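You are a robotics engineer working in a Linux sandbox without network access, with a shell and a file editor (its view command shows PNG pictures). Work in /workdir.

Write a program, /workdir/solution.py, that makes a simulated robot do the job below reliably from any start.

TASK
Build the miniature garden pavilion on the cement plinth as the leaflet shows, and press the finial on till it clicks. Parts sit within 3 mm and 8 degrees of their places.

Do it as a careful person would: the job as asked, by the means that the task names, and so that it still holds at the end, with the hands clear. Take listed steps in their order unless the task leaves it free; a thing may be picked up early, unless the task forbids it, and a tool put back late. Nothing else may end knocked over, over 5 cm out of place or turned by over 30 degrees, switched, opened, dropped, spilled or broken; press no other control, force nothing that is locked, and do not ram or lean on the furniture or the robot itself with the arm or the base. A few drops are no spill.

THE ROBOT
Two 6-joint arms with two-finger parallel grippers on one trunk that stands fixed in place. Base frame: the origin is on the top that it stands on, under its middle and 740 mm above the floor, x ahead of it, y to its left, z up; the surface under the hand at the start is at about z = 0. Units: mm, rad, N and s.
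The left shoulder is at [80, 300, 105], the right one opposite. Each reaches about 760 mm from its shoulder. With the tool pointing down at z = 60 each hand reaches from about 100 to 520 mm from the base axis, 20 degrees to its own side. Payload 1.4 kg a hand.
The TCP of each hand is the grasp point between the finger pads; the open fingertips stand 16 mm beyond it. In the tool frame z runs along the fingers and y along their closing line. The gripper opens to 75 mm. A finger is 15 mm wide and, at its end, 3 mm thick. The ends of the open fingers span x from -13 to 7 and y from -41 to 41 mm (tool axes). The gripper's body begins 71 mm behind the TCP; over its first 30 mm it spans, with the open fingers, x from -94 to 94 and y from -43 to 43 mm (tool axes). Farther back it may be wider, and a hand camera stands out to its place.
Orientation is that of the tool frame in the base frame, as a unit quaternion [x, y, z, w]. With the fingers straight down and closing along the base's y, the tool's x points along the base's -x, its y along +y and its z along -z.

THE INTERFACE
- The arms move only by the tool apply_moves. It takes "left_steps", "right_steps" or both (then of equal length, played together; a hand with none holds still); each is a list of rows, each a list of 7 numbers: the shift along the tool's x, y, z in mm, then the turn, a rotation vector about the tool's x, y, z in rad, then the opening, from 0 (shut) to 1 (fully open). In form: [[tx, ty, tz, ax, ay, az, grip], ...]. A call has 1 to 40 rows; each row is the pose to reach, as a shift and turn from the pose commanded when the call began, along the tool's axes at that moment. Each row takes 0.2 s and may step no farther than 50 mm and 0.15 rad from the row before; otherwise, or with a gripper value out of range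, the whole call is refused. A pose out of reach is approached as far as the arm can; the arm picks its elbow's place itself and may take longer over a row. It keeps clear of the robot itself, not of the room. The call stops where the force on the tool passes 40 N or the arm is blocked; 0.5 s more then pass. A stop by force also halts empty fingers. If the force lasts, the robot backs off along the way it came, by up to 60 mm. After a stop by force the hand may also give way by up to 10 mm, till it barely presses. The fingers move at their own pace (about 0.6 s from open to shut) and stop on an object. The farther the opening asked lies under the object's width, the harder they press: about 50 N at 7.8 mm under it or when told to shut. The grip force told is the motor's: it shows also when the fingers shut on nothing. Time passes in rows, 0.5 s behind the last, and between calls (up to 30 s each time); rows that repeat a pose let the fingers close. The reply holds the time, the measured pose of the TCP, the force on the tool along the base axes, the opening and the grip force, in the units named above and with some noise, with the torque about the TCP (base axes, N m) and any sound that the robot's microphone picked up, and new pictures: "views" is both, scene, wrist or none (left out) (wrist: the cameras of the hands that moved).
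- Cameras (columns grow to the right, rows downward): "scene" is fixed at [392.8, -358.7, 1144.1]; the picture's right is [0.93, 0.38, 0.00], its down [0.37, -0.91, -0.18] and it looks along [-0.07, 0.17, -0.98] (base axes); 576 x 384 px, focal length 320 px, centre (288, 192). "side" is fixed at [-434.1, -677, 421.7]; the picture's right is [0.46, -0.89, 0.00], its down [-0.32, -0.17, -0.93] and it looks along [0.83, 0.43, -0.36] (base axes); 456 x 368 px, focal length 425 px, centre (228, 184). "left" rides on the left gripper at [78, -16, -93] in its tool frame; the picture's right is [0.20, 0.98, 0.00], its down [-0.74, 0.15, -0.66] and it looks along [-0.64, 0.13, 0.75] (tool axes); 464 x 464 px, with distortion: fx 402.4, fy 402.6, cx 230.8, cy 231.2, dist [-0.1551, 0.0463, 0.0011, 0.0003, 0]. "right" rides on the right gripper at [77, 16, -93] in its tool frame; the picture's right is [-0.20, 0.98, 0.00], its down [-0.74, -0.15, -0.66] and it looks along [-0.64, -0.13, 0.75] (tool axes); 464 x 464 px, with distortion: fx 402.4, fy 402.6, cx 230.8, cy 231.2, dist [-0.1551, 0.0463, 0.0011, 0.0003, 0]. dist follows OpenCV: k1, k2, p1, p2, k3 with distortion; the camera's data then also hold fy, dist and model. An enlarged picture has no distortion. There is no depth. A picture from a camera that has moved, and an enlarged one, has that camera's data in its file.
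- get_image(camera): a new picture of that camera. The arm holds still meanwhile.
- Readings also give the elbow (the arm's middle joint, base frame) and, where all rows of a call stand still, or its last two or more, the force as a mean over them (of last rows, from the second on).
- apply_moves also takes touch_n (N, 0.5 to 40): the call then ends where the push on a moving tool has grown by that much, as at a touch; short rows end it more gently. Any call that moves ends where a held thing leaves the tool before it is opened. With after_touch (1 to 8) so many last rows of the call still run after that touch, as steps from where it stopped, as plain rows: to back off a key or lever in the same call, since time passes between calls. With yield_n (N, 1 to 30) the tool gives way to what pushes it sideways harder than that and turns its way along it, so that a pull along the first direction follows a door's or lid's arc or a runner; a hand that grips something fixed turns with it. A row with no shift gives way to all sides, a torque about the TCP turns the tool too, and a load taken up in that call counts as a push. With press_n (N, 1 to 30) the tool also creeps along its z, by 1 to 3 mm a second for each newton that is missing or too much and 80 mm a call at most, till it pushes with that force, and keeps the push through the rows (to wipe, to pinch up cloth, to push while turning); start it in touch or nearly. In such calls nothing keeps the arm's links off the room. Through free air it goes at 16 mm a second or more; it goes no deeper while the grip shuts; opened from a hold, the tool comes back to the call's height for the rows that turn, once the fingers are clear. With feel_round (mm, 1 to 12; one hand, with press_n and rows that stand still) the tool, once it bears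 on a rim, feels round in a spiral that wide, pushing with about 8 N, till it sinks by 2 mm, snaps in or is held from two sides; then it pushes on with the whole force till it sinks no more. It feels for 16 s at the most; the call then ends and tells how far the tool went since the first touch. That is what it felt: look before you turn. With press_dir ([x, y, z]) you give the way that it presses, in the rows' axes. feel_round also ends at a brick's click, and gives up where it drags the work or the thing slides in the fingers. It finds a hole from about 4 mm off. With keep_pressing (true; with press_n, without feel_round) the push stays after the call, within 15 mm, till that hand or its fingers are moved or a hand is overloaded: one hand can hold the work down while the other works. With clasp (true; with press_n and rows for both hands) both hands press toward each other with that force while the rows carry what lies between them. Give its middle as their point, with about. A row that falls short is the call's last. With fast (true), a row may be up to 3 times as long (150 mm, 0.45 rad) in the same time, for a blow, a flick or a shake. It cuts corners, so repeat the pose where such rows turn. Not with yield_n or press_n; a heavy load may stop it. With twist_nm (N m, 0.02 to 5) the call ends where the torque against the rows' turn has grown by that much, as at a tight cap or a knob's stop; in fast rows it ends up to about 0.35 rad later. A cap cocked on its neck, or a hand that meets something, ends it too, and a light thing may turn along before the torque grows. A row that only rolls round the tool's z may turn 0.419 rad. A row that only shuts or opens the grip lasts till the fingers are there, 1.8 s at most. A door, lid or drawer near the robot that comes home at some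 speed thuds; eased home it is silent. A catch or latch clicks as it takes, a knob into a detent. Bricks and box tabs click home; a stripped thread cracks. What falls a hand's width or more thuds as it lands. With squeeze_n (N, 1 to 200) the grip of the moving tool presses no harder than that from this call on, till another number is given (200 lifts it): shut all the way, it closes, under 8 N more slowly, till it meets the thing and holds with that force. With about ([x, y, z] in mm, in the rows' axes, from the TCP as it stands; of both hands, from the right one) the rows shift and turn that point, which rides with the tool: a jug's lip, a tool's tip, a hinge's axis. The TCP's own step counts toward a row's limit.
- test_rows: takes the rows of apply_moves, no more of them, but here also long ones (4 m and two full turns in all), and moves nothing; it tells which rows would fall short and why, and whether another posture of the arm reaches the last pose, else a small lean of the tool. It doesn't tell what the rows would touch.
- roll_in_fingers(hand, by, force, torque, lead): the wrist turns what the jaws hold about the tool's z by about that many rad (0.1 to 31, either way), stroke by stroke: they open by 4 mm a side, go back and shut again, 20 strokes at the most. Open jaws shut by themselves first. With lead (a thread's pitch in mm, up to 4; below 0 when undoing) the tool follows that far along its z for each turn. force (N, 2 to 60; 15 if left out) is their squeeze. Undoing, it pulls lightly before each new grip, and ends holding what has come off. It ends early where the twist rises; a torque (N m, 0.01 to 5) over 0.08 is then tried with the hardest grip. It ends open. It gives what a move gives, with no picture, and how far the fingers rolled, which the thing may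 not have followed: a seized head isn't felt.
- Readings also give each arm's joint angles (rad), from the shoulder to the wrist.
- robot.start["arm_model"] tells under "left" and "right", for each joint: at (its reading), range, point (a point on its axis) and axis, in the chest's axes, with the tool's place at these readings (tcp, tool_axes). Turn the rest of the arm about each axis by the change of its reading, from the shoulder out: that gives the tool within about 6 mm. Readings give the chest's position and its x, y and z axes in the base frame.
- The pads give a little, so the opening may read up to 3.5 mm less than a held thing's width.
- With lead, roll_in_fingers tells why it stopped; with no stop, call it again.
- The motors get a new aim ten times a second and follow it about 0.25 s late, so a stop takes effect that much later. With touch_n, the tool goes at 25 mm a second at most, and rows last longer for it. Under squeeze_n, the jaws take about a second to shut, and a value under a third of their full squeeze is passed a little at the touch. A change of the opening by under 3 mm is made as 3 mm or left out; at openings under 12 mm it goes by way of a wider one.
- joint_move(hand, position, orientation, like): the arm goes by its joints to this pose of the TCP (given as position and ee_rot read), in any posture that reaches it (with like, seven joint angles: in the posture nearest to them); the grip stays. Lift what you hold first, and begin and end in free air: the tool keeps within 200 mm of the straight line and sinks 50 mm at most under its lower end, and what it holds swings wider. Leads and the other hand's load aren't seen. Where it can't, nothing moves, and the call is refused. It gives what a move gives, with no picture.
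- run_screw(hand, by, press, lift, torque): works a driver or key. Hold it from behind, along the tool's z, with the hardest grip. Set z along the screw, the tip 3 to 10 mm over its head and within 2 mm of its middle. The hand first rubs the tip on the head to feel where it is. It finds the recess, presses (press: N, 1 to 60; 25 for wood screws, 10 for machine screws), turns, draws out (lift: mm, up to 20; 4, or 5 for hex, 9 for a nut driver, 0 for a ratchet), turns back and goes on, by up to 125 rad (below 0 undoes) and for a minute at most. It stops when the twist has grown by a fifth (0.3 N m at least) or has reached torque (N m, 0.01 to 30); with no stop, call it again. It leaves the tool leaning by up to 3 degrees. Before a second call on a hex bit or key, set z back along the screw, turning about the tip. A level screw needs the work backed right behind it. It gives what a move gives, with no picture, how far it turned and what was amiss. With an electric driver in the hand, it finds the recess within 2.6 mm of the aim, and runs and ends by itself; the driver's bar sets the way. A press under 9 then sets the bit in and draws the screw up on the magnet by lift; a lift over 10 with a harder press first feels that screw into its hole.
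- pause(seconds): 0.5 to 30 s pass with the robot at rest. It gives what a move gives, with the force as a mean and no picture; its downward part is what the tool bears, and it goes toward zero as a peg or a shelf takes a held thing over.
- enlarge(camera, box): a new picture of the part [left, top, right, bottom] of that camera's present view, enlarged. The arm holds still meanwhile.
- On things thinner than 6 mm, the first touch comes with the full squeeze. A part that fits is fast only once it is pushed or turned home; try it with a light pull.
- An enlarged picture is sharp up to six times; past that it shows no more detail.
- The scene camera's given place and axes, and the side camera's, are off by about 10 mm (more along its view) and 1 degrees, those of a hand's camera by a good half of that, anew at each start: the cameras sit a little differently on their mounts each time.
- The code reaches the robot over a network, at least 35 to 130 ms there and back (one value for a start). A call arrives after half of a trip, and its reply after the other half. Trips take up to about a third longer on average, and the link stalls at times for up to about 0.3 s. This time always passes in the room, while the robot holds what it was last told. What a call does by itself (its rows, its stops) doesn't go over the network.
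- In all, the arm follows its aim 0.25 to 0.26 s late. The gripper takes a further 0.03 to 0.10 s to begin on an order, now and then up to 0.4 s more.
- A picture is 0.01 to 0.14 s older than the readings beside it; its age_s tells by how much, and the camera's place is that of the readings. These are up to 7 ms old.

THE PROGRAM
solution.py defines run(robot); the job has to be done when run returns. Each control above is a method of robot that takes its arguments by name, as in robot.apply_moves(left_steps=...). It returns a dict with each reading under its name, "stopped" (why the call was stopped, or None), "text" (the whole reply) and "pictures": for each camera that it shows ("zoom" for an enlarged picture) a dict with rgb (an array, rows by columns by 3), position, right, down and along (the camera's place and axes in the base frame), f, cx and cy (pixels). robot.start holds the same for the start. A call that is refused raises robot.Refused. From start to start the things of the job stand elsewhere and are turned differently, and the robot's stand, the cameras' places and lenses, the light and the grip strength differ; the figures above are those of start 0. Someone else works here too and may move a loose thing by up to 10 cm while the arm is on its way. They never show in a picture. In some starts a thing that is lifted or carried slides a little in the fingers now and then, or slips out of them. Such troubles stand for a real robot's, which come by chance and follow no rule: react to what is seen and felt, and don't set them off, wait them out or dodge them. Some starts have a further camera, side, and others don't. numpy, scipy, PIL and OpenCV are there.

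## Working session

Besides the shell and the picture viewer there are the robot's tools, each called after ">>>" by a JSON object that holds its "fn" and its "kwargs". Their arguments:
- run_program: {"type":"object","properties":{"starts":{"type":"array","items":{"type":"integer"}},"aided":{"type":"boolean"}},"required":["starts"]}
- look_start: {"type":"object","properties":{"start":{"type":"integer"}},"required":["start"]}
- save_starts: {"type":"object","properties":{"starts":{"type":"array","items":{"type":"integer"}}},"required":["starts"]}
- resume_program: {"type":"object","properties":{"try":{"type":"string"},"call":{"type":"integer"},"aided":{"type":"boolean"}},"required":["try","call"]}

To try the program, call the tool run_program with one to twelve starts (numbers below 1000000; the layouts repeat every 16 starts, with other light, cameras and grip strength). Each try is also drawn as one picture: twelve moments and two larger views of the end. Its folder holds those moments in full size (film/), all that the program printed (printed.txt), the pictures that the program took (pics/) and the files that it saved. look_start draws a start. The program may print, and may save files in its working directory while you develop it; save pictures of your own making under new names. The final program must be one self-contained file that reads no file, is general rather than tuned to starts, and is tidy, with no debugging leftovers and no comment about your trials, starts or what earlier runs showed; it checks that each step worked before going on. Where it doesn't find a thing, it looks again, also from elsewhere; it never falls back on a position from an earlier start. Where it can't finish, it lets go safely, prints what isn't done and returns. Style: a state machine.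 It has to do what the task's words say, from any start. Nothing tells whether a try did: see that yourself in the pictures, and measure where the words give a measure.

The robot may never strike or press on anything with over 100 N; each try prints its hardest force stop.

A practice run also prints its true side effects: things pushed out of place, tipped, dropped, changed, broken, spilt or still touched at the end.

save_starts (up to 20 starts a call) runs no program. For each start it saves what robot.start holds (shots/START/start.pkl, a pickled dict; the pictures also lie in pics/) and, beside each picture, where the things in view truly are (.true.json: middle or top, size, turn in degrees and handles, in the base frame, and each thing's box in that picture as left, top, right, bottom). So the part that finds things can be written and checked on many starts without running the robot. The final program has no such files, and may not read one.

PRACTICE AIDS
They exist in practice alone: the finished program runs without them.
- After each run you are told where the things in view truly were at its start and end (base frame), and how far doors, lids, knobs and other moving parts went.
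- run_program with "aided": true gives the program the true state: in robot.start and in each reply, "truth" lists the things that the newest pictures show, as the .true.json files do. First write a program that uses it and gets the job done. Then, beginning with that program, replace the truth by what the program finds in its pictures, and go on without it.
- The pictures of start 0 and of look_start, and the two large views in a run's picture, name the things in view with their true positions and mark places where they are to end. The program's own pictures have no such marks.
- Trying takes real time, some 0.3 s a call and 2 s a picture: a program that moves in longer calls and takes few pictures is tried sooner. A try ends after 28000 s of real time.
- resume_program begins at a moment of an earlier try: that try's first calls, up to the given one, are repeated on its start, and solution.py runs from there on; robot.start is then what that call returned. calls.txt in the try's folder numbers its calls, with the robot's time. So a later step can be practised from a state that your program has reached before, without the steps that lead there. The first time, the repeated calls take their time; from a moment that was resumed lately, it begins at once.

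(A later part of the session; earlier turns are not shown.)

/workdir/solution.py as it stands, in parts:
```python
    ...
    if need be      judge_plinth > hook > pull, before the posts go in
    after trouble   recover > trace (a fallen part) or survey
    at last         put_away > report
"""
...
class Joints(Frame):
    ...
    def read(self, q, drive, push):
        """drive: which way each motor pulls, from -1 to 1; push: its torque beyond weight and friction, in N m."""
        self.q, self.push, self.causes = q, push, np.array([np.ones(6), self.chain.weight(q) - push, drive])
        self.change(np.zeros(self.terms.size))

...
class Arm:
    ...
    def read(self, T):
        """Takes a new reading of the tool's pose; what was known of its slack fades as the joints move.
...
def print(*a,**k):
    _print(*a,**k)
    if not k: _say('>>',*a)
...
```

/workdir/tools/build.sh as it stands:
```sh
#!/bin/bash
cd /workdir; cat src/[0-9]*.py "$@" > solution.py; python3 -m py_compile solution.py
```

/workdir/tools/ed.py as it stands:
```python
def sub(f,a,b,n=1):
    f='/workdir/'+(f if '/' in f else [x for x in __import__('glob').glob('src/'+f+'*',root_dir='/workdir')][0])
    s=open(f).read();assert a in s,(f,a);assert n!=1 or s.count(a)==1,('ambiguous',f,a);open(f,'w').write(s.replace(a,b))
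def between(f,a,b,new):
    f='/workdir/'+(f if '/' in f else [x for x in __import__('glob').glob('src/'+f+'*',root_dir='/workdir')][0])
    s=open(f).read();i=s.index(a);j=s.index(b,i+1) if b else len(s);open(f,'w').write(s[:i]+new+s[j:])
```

```bash
cd /workdir && cat src/45_arm.py src/50_room.py; cat dev/p62.py
```

```text
# ----------------------------------------------------------------------------
# Driving an arm whose joints are soft, stick, and stand off their readings.
# ----------------------------------------------------------------------------

class Trouble(Exception):
    """A step did not go as it should."""


class Joints(Frame):
    """The tool's pose as the joints give it. What is learnt is how far each joint stands from its reading:
    by a fixed angle, by its give under load, and by its backlash."""
    USUAL = np.array([[0, 0, 0, 0, 0, 0], [0, 0.04, 0.04, 0.4, 0.4, 0.4], [-0.12, -0.06, -0.06, -0.06, -0.06, -0.06]]) * DEG
    DOUBT = np.array([[1, 1.5, 1.5, 2, 2, 2], [0, 0.05, 0.05, 0.25, 0.25, 0.25], [0.12, 0.08, 0.08, 0.1, 0.1, 0.1]]) * DEG

    def __init__(self, belief, parent, chain):
        super().__init__(belief, parent, np.eye(4), np.diag(self.DOUBT.ravel() ** 2))
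        self.chain, self.terms = chain, self.USUAL
        self.read(*np.zeros((3, 6)))

    def read(self, q, drive, push):
        """drive: which way each motor pulls, from -1 to 1; push: its torque beyond weight and friction, in N m."""
        self.q, self.push, self.causes = q, push, np.array([np.ones(6), self.chain.weight(q) - push, drive])
        self.change(np.zeros(self.terms.size))

    def change(self, by):
        self.terms = self.terms + by.reshape(self.terms.shape)
        self.offsets = (self.terms * self.causes).sum(0)
        self.local = self.chain.forward(self.q + self.offsets)

    def own_rates(self):
        J = adjoint(pose(self.local[:3, :3].T)) @ self.chain.jacobian(self.q + self.offsets)
        return np.hstack([J * cause for cause in self.causes])


class Arm:
    HOME = np.array([0, -56, 140, -52, 90, 0]) * DEG
    FRICTION = np.array([0.35, 0.85, 1.2, 0.8, 0.7, 0.5]) * DEG
    STIFFNESS = np.array([100, 85, 85, 15, 15, 15]) * 1000.0
    FOLD = np.array([0, 0, 1, 1, 0, 0]) * DEG
    SLACK = spread(0.5, 0.12)

    def __init__(self, robot, belief, side, sounds):
        self.robot, self.side, self.camera_side = robot, side, 1 if side == "right" else -1
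        self.chain = Chain(robot.start, side)
        about_base = adjoint(pose(p=self.chain.base))
        self.stand = Frame(belief, None, np.eye(4), about_base @ spread((1, 1, 2), (0.9, 0.9, 0.3)) @ about_base.T)
        self.joints = Joints(belief, self.stand, self.chain)
        self.hand = Frame(belief, self.joints, np.eye(4), spread(2, 0.5))
        self.tool = Frame(belief, self.hand, np.eye(4), self.SLACK)
        self.aim, self.opening, self.held = np.array(robot.start[side + "_joint angles"])[JOINTS], FULL_GAP, None
        self.skew, self.sounds, self.adrift = np.zeros(3), sounds, False
        self.note(robot.start)
        self.forget_lag()
        self.told_mount = inverse(self.chain.forward(self.q)) @ told_pose(robot.start["pictures"][side])
        self.camera = Camera(belief, self.tool, self.told_mount, spread((2.5, 3.5, 7), 0.3), robot.start["pictures"][side])

    @property
    def q(self):
        return self.joints.q

    def read(self, T):
        """Takes a new reading of the tool's pose; what was known of its slack fades as the joints move.
        Toward full stretch the pose tells little about the joints, and their own readings stand in."""
        q = self.chain.solve(T)
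        q = q if (np.abs(q - self.angles) < 5 * DEG).all() else self.angles
        lag = self.aim - q
        push = np.sign(lag) * np.maximum(np.abs(lag) - 1.4 * self.FRICTION, 0) * self.STIFFNESS / 1000
        moved = np.abs(q - self.q).max() / DEG + 10 * np.abs(push - self.joints.push).max()
        self.tool.fade(np.exp(-moved / 50 - 0.15 * min(moved, 1)), self.SLACK)
        self.joints.read(q, np.clip(lag / self.FRICTION, -1, 1), push)

    def listen(self, reply):
        self.sounds += re.findall("snap|click|pop", str(reply.get("heard")))

    def note(self, reply):
        self.reply, self.gap = reply, reply[self.side + "_finger_gap"]
        self.angles = np.array(reply[self.side + "_joint angles"])[JOINTS]
        self.listen(reply)
        by_joints = self.chain.forward(self.angles)[:3, :3]
        told = Rotation.from_quat(reply[self.side + "_ee_rot"]).as_matrix()
        self.read(pose(nearest_rotation(by_joints + told), reply[self.side + "_position"] + self.skew))

    def solve(self, T):
        """The joint readings at which the tool truly has the pose T."""
        return self.chain.solve(inverse(self.stand.T) @ T @ inverse(self.hand.local @ self.tool.local)) - self.joints.offsets

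    def tool_at(self, q):
        return self.stand.T @ self.chain.forward(q + self.joints.offsets) @ (self.hand.local @ self.tool.local)

    def bones(self, q):
        return carry(self.stand.T, self.chain.bones(q + self.joints.offsets))

    def balls(self, q):
        """Points that fill the arm and its hand, to within 45 mm."""
        hand = np.array([(x, y, z) for x, z in ((0, -10), (-60, -65), (0, -75)) for y in (-40, 40)] + [(75, 0, -100)])
        return np.concatenate([self.bones(q), carry(self.tool_at(q), hand)], -2)

    def load(self):
        """Points on what the hand holds, in its tool's frame."""
        return self.held and carry(self.held.local, self.held.shape.outline)

    def covers(self):
        """(shape, pose) of the hand and the arm, as they hide things from the other hand's camera."""
        return [(gripper_shape(round(self.gap)), self.tool.T), (Balls(np.vstack([self.bones(self.q), self.camera.T[:3, 3]]), 40), np.eye(4))]

    def picture(self, point=None, radius=np.inf):
        """A view from the hand's camera, of a ball or of all that it sees; enlarging takes the distortion out.
        The camera's place tells the tool's pose best, and skew keeps the other readings in line with it."""
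        seen = Z if point is None else carry(inverse(self.camera.T), point)
        reply = self.robot.enlarge(camera=self.side, box=box_around(self.robot.start["pictures"][self.side], seen, radius))
        self.listen(reply)
        picture = reply["pictures"]["zoom"]
        T = told_pose(picture) @ inverse(self.told_mount)
        self.skew = self.skew + 0.7 * np.clip((T - self.chain.forward(self.q))[:3, 3], -3, 3)
        self.read(T)
        return View(picture, self.camera)

    def within_reach(self, postures):
        if not np.isfinite(postures).all():
            raise Trouble(f"the {self.side} arm can't reach that far")
        return postures

    def rows(self, aims):
        """Joint aims as the robot takes them: as steps from the present aim."""
        origin = self.chain.forward(self.aim)
        return {self.side + "_steps": [[*gap(origin, T).tolist(), self.opening / FULL_GAP] for T in self.chain.forward(aims)]}

    def leeway(self, q):
        """Asks the robot by how many degrees, up to 5, elbow and wrist could fold beyond a posture."""
        aims = np.vstack([np.linspace(self.aim, q, 11)[1:], q + np.arange(1, 6)[:, None] * self.FOLD])
        short = re.search(r"short: row ([\d, ]+)", self.robot.test_rows(**self.rows(aims))["text"])
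        barred = [int(row) - 10 for row in re.findall(r"\d+", short[1])] if short else []
        return min([max(degrees - 1, 0) for degrees in barred if degrees >= 0], default=5)

    def play(self, aims):
        """Sends joint aims, one a row; returns why the robot stopped or fell short, or None.
        A stop sets the robot's aim to where the arm is; after falling short it pushes on as before."""
        aims = self.within_reach(np.vstack([self.aim, aims]))
        tools, rows = self.chain.forward(aims), []
        for k in range(1, len(aims)):
            step = gap(tools[k - 1], tools[k])
            rows += list(np.linspace(aims[k - 1], aims[k], int(max(length(step[:3]) / 45, length(step[3:]) / 0.135)) + 2)[1:])
        for first in range(0, len(rows), 40):
            batch = np.array(rows[first:first + 40])
            reply = self.robot.apply_moves(**self.rows(batch))
            short = next((reply[key] for key in reply if key.startswith(self.side + " hand out of reach")), None)
            stopped, self.adrift = reply["stopped"] or short, self.adrift or bool(short)
            lag = 0 if reply["stopped"] else np.abs(self.aim - self.q) if short else np.inf
            angles = np.array(reply[self.side + "_joint angles"])[JOINTS]
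            self.aim = np.clip(batch[-1], angles - lag, angles + lag)
            self.note(reply)
            if stopped:
                return stopped

    def play_through(self, aims):
        stopped = self.play(aims)
        if stopped:
            raise Trouble(f"the {self.side} arm was stopped: {stopped}")

    def lead(self, path, pace):
        """Aims for a joint path at pace mm a row, each ahead of its joint by as much as that is known to lag;
        and which way each joint moves last, or 0 if that is hardly at all."""
        path = self.within_reach(np.vstack([self.q, path]))
        steps = np.maximum(np.linalg.norm(np.diff(self.chain.forward(path)[:, :3, 3], axis=0), axis=1),
                           np.abs(np.diff(path, axis=0)).max(1) * 400)
        marks = np.r_[0, np.cumsum(steps + 1e-6)]
        at = np.linspace(0, marks[-1], int(marks[-1] / pace) + 2)
        path = np.stack([np.interp(at, marks, joint) for joint in path.T], 1)
        aims, ways, run = [], np.zeros(6), np.zeros(6)
        for before, q in zip(path, path[1:]):
            now = np.where(np.abs(q - before) > 0.04 * DEG, np.sign(q - before), ways)
            ways, run = now, np.where(now == ways, run, 0) + np.abs(q - before)
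            aims.append(q + (self.lag[1] * (1 + ways) + self.lag[-1] * (1 - ways)) / 2)
        return aims, ways * (run > 0.6 * DEG)

    def move(self, path, pace=40.0, rest=2):
        """Follows a joint path; if it rests for some rows at the end, it learns how far the joints lag."""
        aims, ways = self.lead(path, pace)
        self.play_through(aims + aims[-1:] * rest)
        for way, lag in self.lag.items() if rest else ():
            lag += 0.4 * (ways == way) * np.clip(self.aim - self.q - lag, -0.8 * DEG, 0.8 * DEG)

    def run_up(self, goal):
        """Comes to a posture with all joints from the same side each time, so that their lag repeats and is learnt."""
        J = self.chain.jacobian(goal)[:3]
        backs = np.array([(a, -1.3, b, c, d, 1) for a in (-0.7, 0.7) for b in (-1, 1) for c in (-1, 1) for d in (-1, 1)]) * DEG
        shifts = backs @ J.T
        back = backs[(np.linalg.norm(shifts[:, :2], axis=1) + 3 * np.maximum(7 - shifts[:, 2], 0)).argmin()]
        aims, aim = self.lead([goal + back], 6)[0], goal + np.where(back < 0, self.lag[1], self.lag[-1])
        self.play_through(aims + aims[-1:] * 3 + [aim + back * part for part in (0.75, 0.5, 0.25, 0, 0, 0, 0, 0)])
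        for lag in self.lag.values():
            lag += 0.4 * np.clip(goal - self.q, -0.8 * DEG, 0.8 * DEG)

    def jump(self, q):
        """Goes to a posture by the robot's own means, which also sets its aim for certain."""
        T = self.chain.forward(q)
        self.note(self.robot.joint_move(hand=self.side, position=T[:3, 3].tolist(), like=np.insert(q, 2, 0).tolist(),
                                        orientation=Rotation.from_matrix(T[:3, :3]).as_quat().tolist()))
        self.aim, self.adrift = q, False

    def anchor(self):
        """In free air: sets the robot's aim anew if it may have come apart from the one that is kept here."""
        if self.adrift or (np.abs(self.aim - self.angles) > self.FRICTION + 2.2 * DEG).any():
            self.jump(self.angles)
            self.forget_lag()

    def forget_lag(self):
        self.lag = {1: self.FRICTION.copy(), -1: -self.FRICTION}

    def lean(self, point, force):
        """How far the aim has to lie beyond the joints for the tool to put this force on a point."""
        return force @ self.chain.jacobian(self.q + self.joints.offsets, point)[:3] / self.STIFFNESS

    def strive(self, goal):
        """One step toward a posture against a load: the aim moves on by most of what is missing."""
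        return self.play(self.aim + 0.8 * (goal - self.q) * np.array([[1 / 3], [2 / 3], [1], [1]]))

    def relax(self):
        """Eases the aim back to where the arm is, so that it neither pushes nor moves when the fingers open."""
        for _ in range(8):
            beyond = (np.abs(self.aim - self.q) - self.FRICTION).max() / DEG
            if beyond < 1.5 or self.play(np.linspace(self.aim, (self.aim + self.q) / 2, int(beyond) + 2)[1:]):
                break
        self.play(np.linspace(self.aim, self.q + (self.lag[1] + self.lag[-1]) / 2, 3)[1:])

    def grip(self, opening):
        self.opening = opening
        self.play([self.aim] * 3)


# ----------------------------------------------------------------------------
# Planning: a height map of what stands on the table, and ways that keep clear of it.
# ----------------------------------------------------------------------------

class Room:
    """bodies: (shape, pose) pairs; bounds: the part of the room that the arms keep to; spheres: the other arm,
    which they keep so far apart from; cramped: by how much each of the clearances may fall short."""
    CELL, ORIGIN, SIZE = 2.0, np.array([-400.0, -1000.0]), (660, 1000)
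    MARGINS = np.array([2, 6, 12, 20, 32, 46, 52, 60, 70])
    FLOOR, LINK = -1.0, 5
    COSTS = np.array([np.inf, 3.0, 1.0, 0.25, 0.0])

    def __init__(self, bodies, bounds, spheres, apart):
        self.spheres, self.apart, self.cramped = spheres, apart, np.zeros(3)
        self.top = np.full(self.SIZE, 900.0, np.float32)
        low, high = self.cells(np.array(bounds))
        self.top[low[0]:high[0], low[1]:high[1]] = self.FLOOR
        for shape, T in bodies:
            for corners, faces in zip(shape.solids, shape.faces):
                self.paint(carry(T, corners), faces @ inverse(T))
        maps, grown, steps = [], self.top, 0
        for margin in self.MARGINS:
            while steps * self.CELL < margin:
                grown = cv2.dilate(grown, cv2.getStructuringElement((cv2.MORPH_RECT, cv2.MORPH_CROSS, cv2.MORPH_CROSS)[steps % 3], (3, 3)))
                steps += 1
            maps.append(grown + (0.75 * margin - 0.5))
        self.maps = np.array(maps, np.float32)

    def cells(self, points):
        return np.clip(((points[..., :2] - self.ORIGIN) / self.CELL + 0.5).astype(int), 0, np.array(self.SIZE) - 1)

    def paint(self, corners, faces):
        low, high = self.cells(corners.min(0)), self.cells(corners.max(0)) + 1
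        grid = np.stack(np.mgrid[low[0]:high[0], low[1]:high[1]], -1) * self.CELL + self.ORIGIN
        slope = np.where(np.abs(faces[:, 2]) < 1e-3, 1e-3, faces[:, 2])
        z = -(grid @ faces[:, :2].T + faces[:, 3] - 0.05) / slope
        top, bottom = z[..., slope > 0].min(-1), z[..., slope < 0].max(-1)
        patch = self.top[low[0]:high[0], low[1]:high[1]]
        np.maximum(patch, np.where(top >= bottom, top, self.FLOOR), out=patch)

    def freedom(self, points, grades):
        """For each set of points: 0 if one is closer than its margin, up to 4 if all keep three margins more."""
        cells = self.cells(points)
        cells = cells[..., 0] * self.SIZE[1] + cells[..., 1] + grades * self.top.size
        return sum((points[..., 2] > self.maps.take(cells + k * self.top.size)).all(-1).astype(int) for k in range(4))

    def headroom(self, points):
        """How far points could sink before one meets something; below 0 if they stick in something."""
        return (points[:, 2] - self.maps[0][tuple(self.cells(points).T)]).min()

    def measure(self, arm, q, opening, load=None):
        """For each posture: its freedom, and its clearances from the arm itself, the other arm and the upright joint's axis."""
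        def nearest(points, centres):
            return np.linalg.norm(points[..., None, :] - centres[..., None, :, :], axis=-1).min((-1, -2))

        points, grades = gripper_cloud(round(opening), arm.camera_side)
        if load is not None:
            points, grades = np.vstack([points, load]), np.r_[grades, np.zeros(len(load), int)]
        tools, bones = arm.tool_at(q), arm.bones(q)
        points, palm, camera = [carry(tools, each) for each in (points, PALM[None], arm.told_mount[None, :3, 3] - 25 * Z)]
        skin, upper_arm = points[..., 5::12, :], np.concatenate([bones[..., :1, :] - 55 * Z, bones[..., :8, :]], -2)
        own = np.min([nearest(palm, upper_arm) - 124, nearest(camera, upper_arm) - 70, nearest(skin, upper_arm) - 50], 0)
        other = np.minimum(nearest(np.concatenate([palm, bones], -2), self.spheres), nearest(np.concatenate([camera, skin], -2), self.spheres) + 40)
        freedom = np.minimum(self.freedom(points, grades), self.freedom(bones[..., 3:, :], self.LINK))
        return freedom, np.stack([own, other - self.apart, arm.chain.outreach(q) - 40], -1)

    def cost(self, arm, q, opening, load=None):
        """What each posture costs for coming near things, the other arm or the arm itself."""
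        freedom, clearances = self.measure(arm, q, opening, load)
        return self.COSTS[np.minimum(freedom, np.clip((clearances + self.cramped).min(-1) // 8 + 1, 0, 4).astype(int))]


def rising(arm, tools, straight):
    """Joint paths away from tool poses: straight up, then by the shoulder alone, which is always in reach."""
    column = arm.solve(shifted(tools[..., None, :, :], Z * np.linspace(0, straight, int(straight / 14) + 2)[:, None]))
    lever = np.linalg.norm(tools[..., :2, 3] - arm.chain.base[:2], axis=-1)
    swing = np.array([10, 22, 36, 52]) / np.maximum(lever[..., None], 250)
    return np.concatenate([column, column[..., -1:, :] - swing[..., None] * np.eye(6)[SHOULDER]], -2)


def approach_costs(arm, room, tools, straight, opening):
    """What it costs to bring the tool down to each of these poses, and away again."""
    paths = rising(arm, tools, straight)
    costs = arm.chain.strain(paths).max(-1)
    for pick in slice(0, 1), slice(1, None):
        open_ = np.isfinite(costs)
        if open_.any():
            costs[open_] += room.cost(arm, paths[open_][:, pick], opening).mean(-1)
    return costs


def route(arm, room, goal, escape=4):
    """A joint path through free air from where the arm is to goal, or None.
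    It prefers one that is free even if the arm sags. escape: for how many of its first steps it may be too near to something."""
    def through(*stops):
        stops = [arm.q, *stops, goal]
        legs = [np.linspace(a, b, int(np.abs(b - a).max() / (1.6 * DEG)) + 2)[1:] for a, b in zip(stops, stops[1:])]
        path = np.vstack(legs)
        costs, sagged = room.cost(arm, np.array([path, raised(path, -3)]), arm.opening, arm.load())
        leaving = np.logical_and.accumulate(~np.isfinite(costs)) & (np.arange(len(path)) < escape)
        return (np.where(leaving, 10, costs) + np.minimum(sagged, 1) + 0.03).sum(), path

    def raised(q, degrees):
        return np.clip(q - np.eye(6)[SHOULDER] * degrees * DEG, *(arm.chain.limits + [0.08, -0.08]).T)

    room.cramped[0] = max(room.cramped[0], 10 - room.measure(arm, goal, arm.opening, arm.load())[1][0])
    tries = [through()]
    for first, last in (5, 5), (12, 12), (22, 22), (35, 35), (10, 35), (35, 10), (55, 55):
        if min(cost for cost, _ in tries) > 0.03 * len(tries[0][1]) + 1.2:
            tries.append(through(raised(arm.q, first), raised(goal, last)))
    random = np.random.default_rng(0)
    if not np.isfinite(min(cost for cost, _ in tries)):
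        tries.append(through(raised(arm.q, 10), np.r_[arm.q[0], arm.HOME[1:]], np.r_[goal[0], arm.HOME[1:]], raised(goal, 10)))
    for _ in range(60):
        if not np.isfinite(min(cost for cost, _ in tries)):
            middle = raised((arm.q + goal + arm.HOME) / 3 + random.normal(size=6) * 0.4, 0)
            tries.append(through(raised(arm.q, random.uniform(0, 30)), middle, raised(goal, random.uniform(0, 30))))
    cost, path = min(tries, key=lambda each: each[0])
    return path if np.isfinite(cost) else None


def viewpoints(arm, room, point, nearest, farthest, count, aslant=False):
    """Postures, as unlike each other as may be, in which the hand's camera looks at a point from well clear of things.
    aslant: more from the side than from above, and with the point anywhere around the picture's middle."""
    random, mount, n = np.random.default_rng(int(arm.reply["t"])), arm.camera.local, 900 if aslant else 300
    bearing = np.arctan2(*(point - arm.chain.base)[1::-1])
    R = tool_axes(bearing + random.uniform(-1, 1, n) * (95 if aslant else 60) * DEG, random.uniform(-10 if aslant else -25, 42, n) * DEG)
    seen = np.c_[random.uniform((-0.3, -0.4), (0.3, 0.15), (n, 2)) * aslant, np.ones(n)] * random.uniform(nearest, farthest, (n, 1))
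    tools = pose(R, point - (R @ carry(mount, seen)[..., None])[..., 0])
    postures = arm.solve(tools)
    costs = approach_costs(arm, room, shifted(tools, -Z * 40), 0, FULL_GAP) + arm.chain.strain(postures)
    costs[postures[:, ELBOW] + arm.chain.crook < 25 * DEG] = np.inf
    postures = postures[np.argsort(costs)[:min(np.isfinite(costs).sum(), 8 * count)]]
    chosen = list(postures[:1])
    while 0 < len(chosen) < min(count, len(postures)):
        chosen.append(postures[np.linalg.norm(postures[:, None] - chosen, axis=2).min(1).argmax()])
    return chosen


class Grasp:
    """A pinch at (x, y, z) across a width, with the hand's heading and tilt in degrees, on a part that
    stands upright or lies in one of its other ways. T: the tool's pose in the part's frame.
    It costs more the more it is tilted, and the nearer the part's foot comes to the edge of the camera's picture."""

    def __init__(self, kind, tilt, x, y, z, heading, width, cost, lying=0):
        R = tool_axes(heading * DEG, tilt * DEG)
        self.T = (inverse(kind.rests[lying]) if lying else np.eye(4)) @ pose(R, np.array([x, y, z]) - R @ PAD)
        foot = PAD - z * R[2] - [79, 0, -94]
        off_centre = 41 + np.arctan2(foot[0], foot[2]) / DEG
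        self.tilt, self.width, self.by_edges = tilt, width, kind in PANELS and bool(lying)
        self.cost = cost + (min(abs(tilt - 12), 60) / 40) ** 2 + 3 * (tilt < -40) + np.clip((off_centre - 21) / 6, 0, 1.5) ** 2


@lru_cache(maxsize=None)
def grasps_of(kind):
    return np.array([Grasp(kind, tilt, *hold) for hold in kind.holds for tilt in range(-170, 181, 10)])


BULB_GRASPS = np.array([Grasp(FINIAL, tilt, 0, 0, 18.5, 0, 13, 0) for tilt in range(0, 71, 10)])


def grasp_costs(arm, room, kind, T, grasps, straight, play):
    """For each of these grasps on a part at T: the cost of its best way in, and the tool's pose for that."""
    tools = kind.equals(T) @ np.array([grasp.T for grasp in grasps]).reshape(-1, 1, 4, 4)
    widths, costs = np.array([grasp.width for grasp in grasps]), np.full(tools.shape[:2], np.inf)
    for width in set(widths):
        some = (widths == width)[:, None] & (tools[..., 2, 2] < 0.3) & (np.abs(tools[..., 2, 1]) < 0.4)
        costs[some] = approach_costs(arm, room, tools[some], straight, min(width + play, FULL_GAP + 3))
    return costs.min(1), tools[np.arange(len(tools)), costs.argmin(1)]


# ---- development only: skips the first two steps, lets panels fall, stops after the panels ----
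_RND=np.random.default_rng(int.from_bytes(os.urandom(4),'little'))
_SLIP=dict(phase=None,now=None,done=set())
def _phase(n):
    f=getattr(Job,n)
    def g(s):
        part=s.errand.part
        if n=='grasp':
            _SLIP['phase']=None
            if id(part) not in _SLIP['done'] and part.kind in PANELS and not part.fallen: _SLIP['phase']=_RND.choice(['grasp','bring'],p=[.3,.7])
            _SLIP['done'].add(id(part))
        _SLIP['now']=n
        try: return f(s)
        finally: _SLIP['now']=None
    g.__name__=n;setattr(Job,n,g)
for _n in 'grasp','bring': _phase(_n)
_play=Arm.play
def _slipping(a,aims):
    if a.held and _SLIP['phase'] and _SLIP['phase']==_SLIP['now'] and len(aims)>3:
        _SLIP['phase']=None;k=_RND.integers(len(aims)//2,len(aims)+1) if _SLIP['now']=='grasp' else _RND.integers(1,min(len(aims),9));_play(a,aims[:k])
        _say('  INJECT',a.held.kind.name,_SLIP['now'],'at',_r(a.held.T[:3,3]))
        a.opening=min(a.gap+12,FULL_GAP);_play(a,[a.aim]*3);a.opening=0;_play(a,[a.aim]*2)
        return 'the held thing left the tool'
    return _play(a,aims)
Arm.play=_slipping
def _open_places(s):
    filled=[part.place for part in s.world.parts]
    return next((left for step in LEAFLET_STEPS[2:5] if (left:=[place for place in step if place not in filled])),[])
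Job.open_places=_open_places
```

```bash
cd /workdir && ls runs | tail -8; ls runs/*062* | head -30; for d in runs/*062*179*; do echo $d; cat $d/printed.txt | cut -c1-220 | head -40; done
```

```text
061_start180
061_start181
061_start182
061_start183
062_start177
062_start179
062_start180
062_start183
runs/062_start177:
calls.txt
ck0000_fold_arms.pkl
ck0005_survey.pkl
ck0024_choose.pkl
ck0024_judge_plinth.pkl
ck0069_calibrate.pkl
ck0088_choose.pkl
ck0110_pick.pkl
ck0121_bring.pkl
ck0137_check.pkl
ck0138_choose.pkl
ck0160_pick.pkl
ck0171_bring.pkl
ck0191_check.pkl
ck0193_choose.pkl
ck0204_pick.pkl
ck0216_bring.pkl
ck0236_check.pkl
ck0237_choose.pkl
ck0244_pick.pkl
ck0257_bring.pkl
ck0273_check.pkl
ck0274_choose.pkl
ck0274_pick.pkl
ck0289_bring.pkl
ck0292_recover.pkl
ck0295_trace.pkl
ck0313_choose.pkl
ck0313_pick.pkl
runs/062_start179
The grooved post is in its place.
The grooved post is in its place.
The grooved post is in its place.
The grooved post is in its place.
grasp: the left arm was stopped: the held thing left the tool
The lattice screen is in its place.
grasp: the left arm was stopped: the held thing left the tool
hover: the left arm was stopped: row 14 (row 14: the arm would meet the robot's body; short by 5.0 mm and 0.017 rad)
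hover: the left arm was stopped: row 11 (row 11: the arm would meet the robot's body; short by 4.0 mm and 0.017 rad)
hover: the left arm was stopped: row 10 (row 10: the arm would meet the robot's body; short by 4.0 mm and 0.017 rad)
The low railing is in its place.
grasp: the left arm was stopped: the held thing left the tool
bring: the left arm was stopped: row 40 (row 40: the arm would meet the robot's body; short by 9.0 mm and 0.07 rad)
bring: the left arm was stopped: row 19 (row 19: the arm would meet the robot's body; short by 3.0 mm and 0.0 rad)
bring: the left arm was stopped: row 18 (row 18: the arm would meet the robot's body; short by 4.0 mm and 0.017 rad)
The low railing is in its place.
Not put in place: step block, drum stool, drum stool, miniature table, beam frame, large roof, small roof, finial
```

```bash
cd /workdir && grep -n "errand\|ERRAND\|plan\|hover: \|bring: " runs/062_start179/dev.txt | cut -c1-230 | sed -n 1,80p
```

```text
61:  81   errand grooved post left tilt 20 hold (0.0 0.0 76.0) cost 8.1 drop 0 place (50.0 50.0 18.0)
114: 126   errand grooved post left tilt 10 hold (0.0 0.0 76.0) cost 8.0 drop 0 place (50.0 -50.0 18.0)
191: 185   errand grooved post left tilt 0 hold (0.0 0.0 76.0) cost 9.3 drop 0 place (-50.0 50.0 18.0)
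249: 229   errand grooved post left tilt 20 hold (0.0 0.0 76.0) cost 9.7 drop 0 place (-50.0 -50.0 18.0)
312: 270   errand lattice screen left tilt 30 hold (0.0 0.0 58.0) cost 7.3 drop 0 place (0.0 50.0 30.0)
343: 296   errand lattice screen left tilt 30 hold (0.0 0.0 58.0) cost 17.4 drop 0 place (0.0 50.0 30.0)
434: 339   errand low railing left tilt 20 hold (0.0 0.0 25.0) cost 6.5 drop 0 place (50.0 0.0 30.0)
467: 391   errand low railing left tilt -30 hold (-22.0 4.2 16.0) cost 13.8 drop 0 place (-39.0 5.0 51.2)
501: 421 >> hover: the left arm was stopped: row 14 (row 14: the arm would meet the robot's body; short by 5.0 mm and 0.017 rad)
517: 445   errand low railing left tilt -30 hold (-22.0 5.8 16.0) cost 19.4 drop 0 place (-39.0 5.0 51.2)
530: 462 >> hover: the left arm was stopped: row 11 (row 11: the arm would meet the robot's body; short by 4.0 mm and 0.017 rad)
546: 487   errand low railing left tilt -30 hold (-22.0 5.8 16.0) cost 28.4 drop 0 place (-39.0 5.0 51.2)
558: 502 >> hover: the left arm was stopped: row 10 (row 10: the arm would meet the robot's body; short by 4.0 mm and 0.017 rad)
574: 523   errand low railing left tilt -30 hold (-22.0 5.8 16.0) cost 33.4 drop 0.0 place None
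582: 540   errand low railing left tilt 40 hold (-22.0 5.8 16.0) cost 16.4 drop 0 place (-39.0 5.0 51.2)
646: 598   errand low railing left tilt 50 hold (0.0 0.0 25.0) cost 11.3 drop 30 place (50.0 0.0 30.0)
755: 648   errand low railing left tilt 20 hold (0.0 0.0 25.0) cost 6.6 drop 0 place (-50.0 0.0 30.0)
792: 705   errand low railing left tilt -20 hold (-22.0 4.2 16.0) cost 14.0 drop 0 place (-39.0 5.0 51.2)
815: 727 >> bring: the left arm was stopped: row 40 (row 40: the arm would meet the robot's body; short by 9.0 mm and 0.07 rad)
831: 755   errand low railing left tilt -20 hold (-22.0 4.2 16.0) cost 20.1 drop 0 place (-39.0 5.0 51.2)
834: 762 >> bring: the left arm was stopped: row 19 (row 19: the arm would meet the robot's body; short by 3.0 mm and 0.0 rad)
850: 783   errand low railing left tilt -20 hold (-22.0 4.2 16.0) cost 29.1 drop 0 place (-39.0 5.0 51.2)
853: 790 >> bring: the left arm was stopped: row 18 (row 18: the arm would meet the robot's body; short by 4.0 mm and 0.017 rad)
869: 809   errand low railing left tilt -20 hold (-22.0 4.2 16.0) cost 33.3 drop 0.0 place None
876: 828   errand low railing left tilt 40 hold (-22.0 5.8 16.0) cost 16.7 drop 0 place (-39.0 5.0 51.2)
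1039: 988   errand low railing left tilt 30 hold (-26.0 0.0 21.0) cost 11.9 drop 45 place (-50.0 0.0 30.0)
```

```bash
cd /workdir && PYTHONPATH=tools python3 - <<'E'
from ed import *
sub('10','''    after trouble   recover > trace (a fallen part) or survey
''','''    after trouble   recover > trace (a fallen part) or survey; a panel that lies flat is first stood on end in its holder
''')
E
tools/build.sh && ls resume.txt 2>&1; wc solution.py; python3 - <<'E'
import ast,re
src=open('/workdir/solution.py').read()
t=ast.parse(src)
names=set()
for n in ast.walk(t):
    if isinstance(n,(ast.FunctionDef,ast.ClassDef)): names.add(n.name)
    if isinstance(n,ast.Name) and isinstance(n.ctx,ast.Store): names.add(n.id)
    if isinstance(n,ast.Attribute) and isinstance(n.ctx,ast.Store): names.add(n.attr)
    if isinstance(n,ast.alias): names.add(n.asname or n.name)
print([n for n in sorted(names) if len(re.findall(r'\b'+re.escape(n)+r'\b',src))<2])
print([l for l in src.splitlines() if 'print(' in l or 'open(' in l or 'truth' in l])
print(max(len(l) for l in src.splitlines()))
E
cp -r src old/src_063; cp solution.py old/solution_063.py
```

```text
ls: cannot access 'resume.txt': No such file or directory
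  2696  17244 143470 solution.py
[]
['                print(f"{state.__name__}: {trouble}")', '        print("Not found:", ", ".join(thing.kind.name for thing in world.things if not thing.known))', '            print(f"The {part.kind.name} is not to be seen in its place.")', '            print(f"The {part.kind.name} is in its place.")', '        print("Not put in place: " + ", ".join(missing) if missing else "The pavilion is built, and the finial has clicked on.")']
155
```

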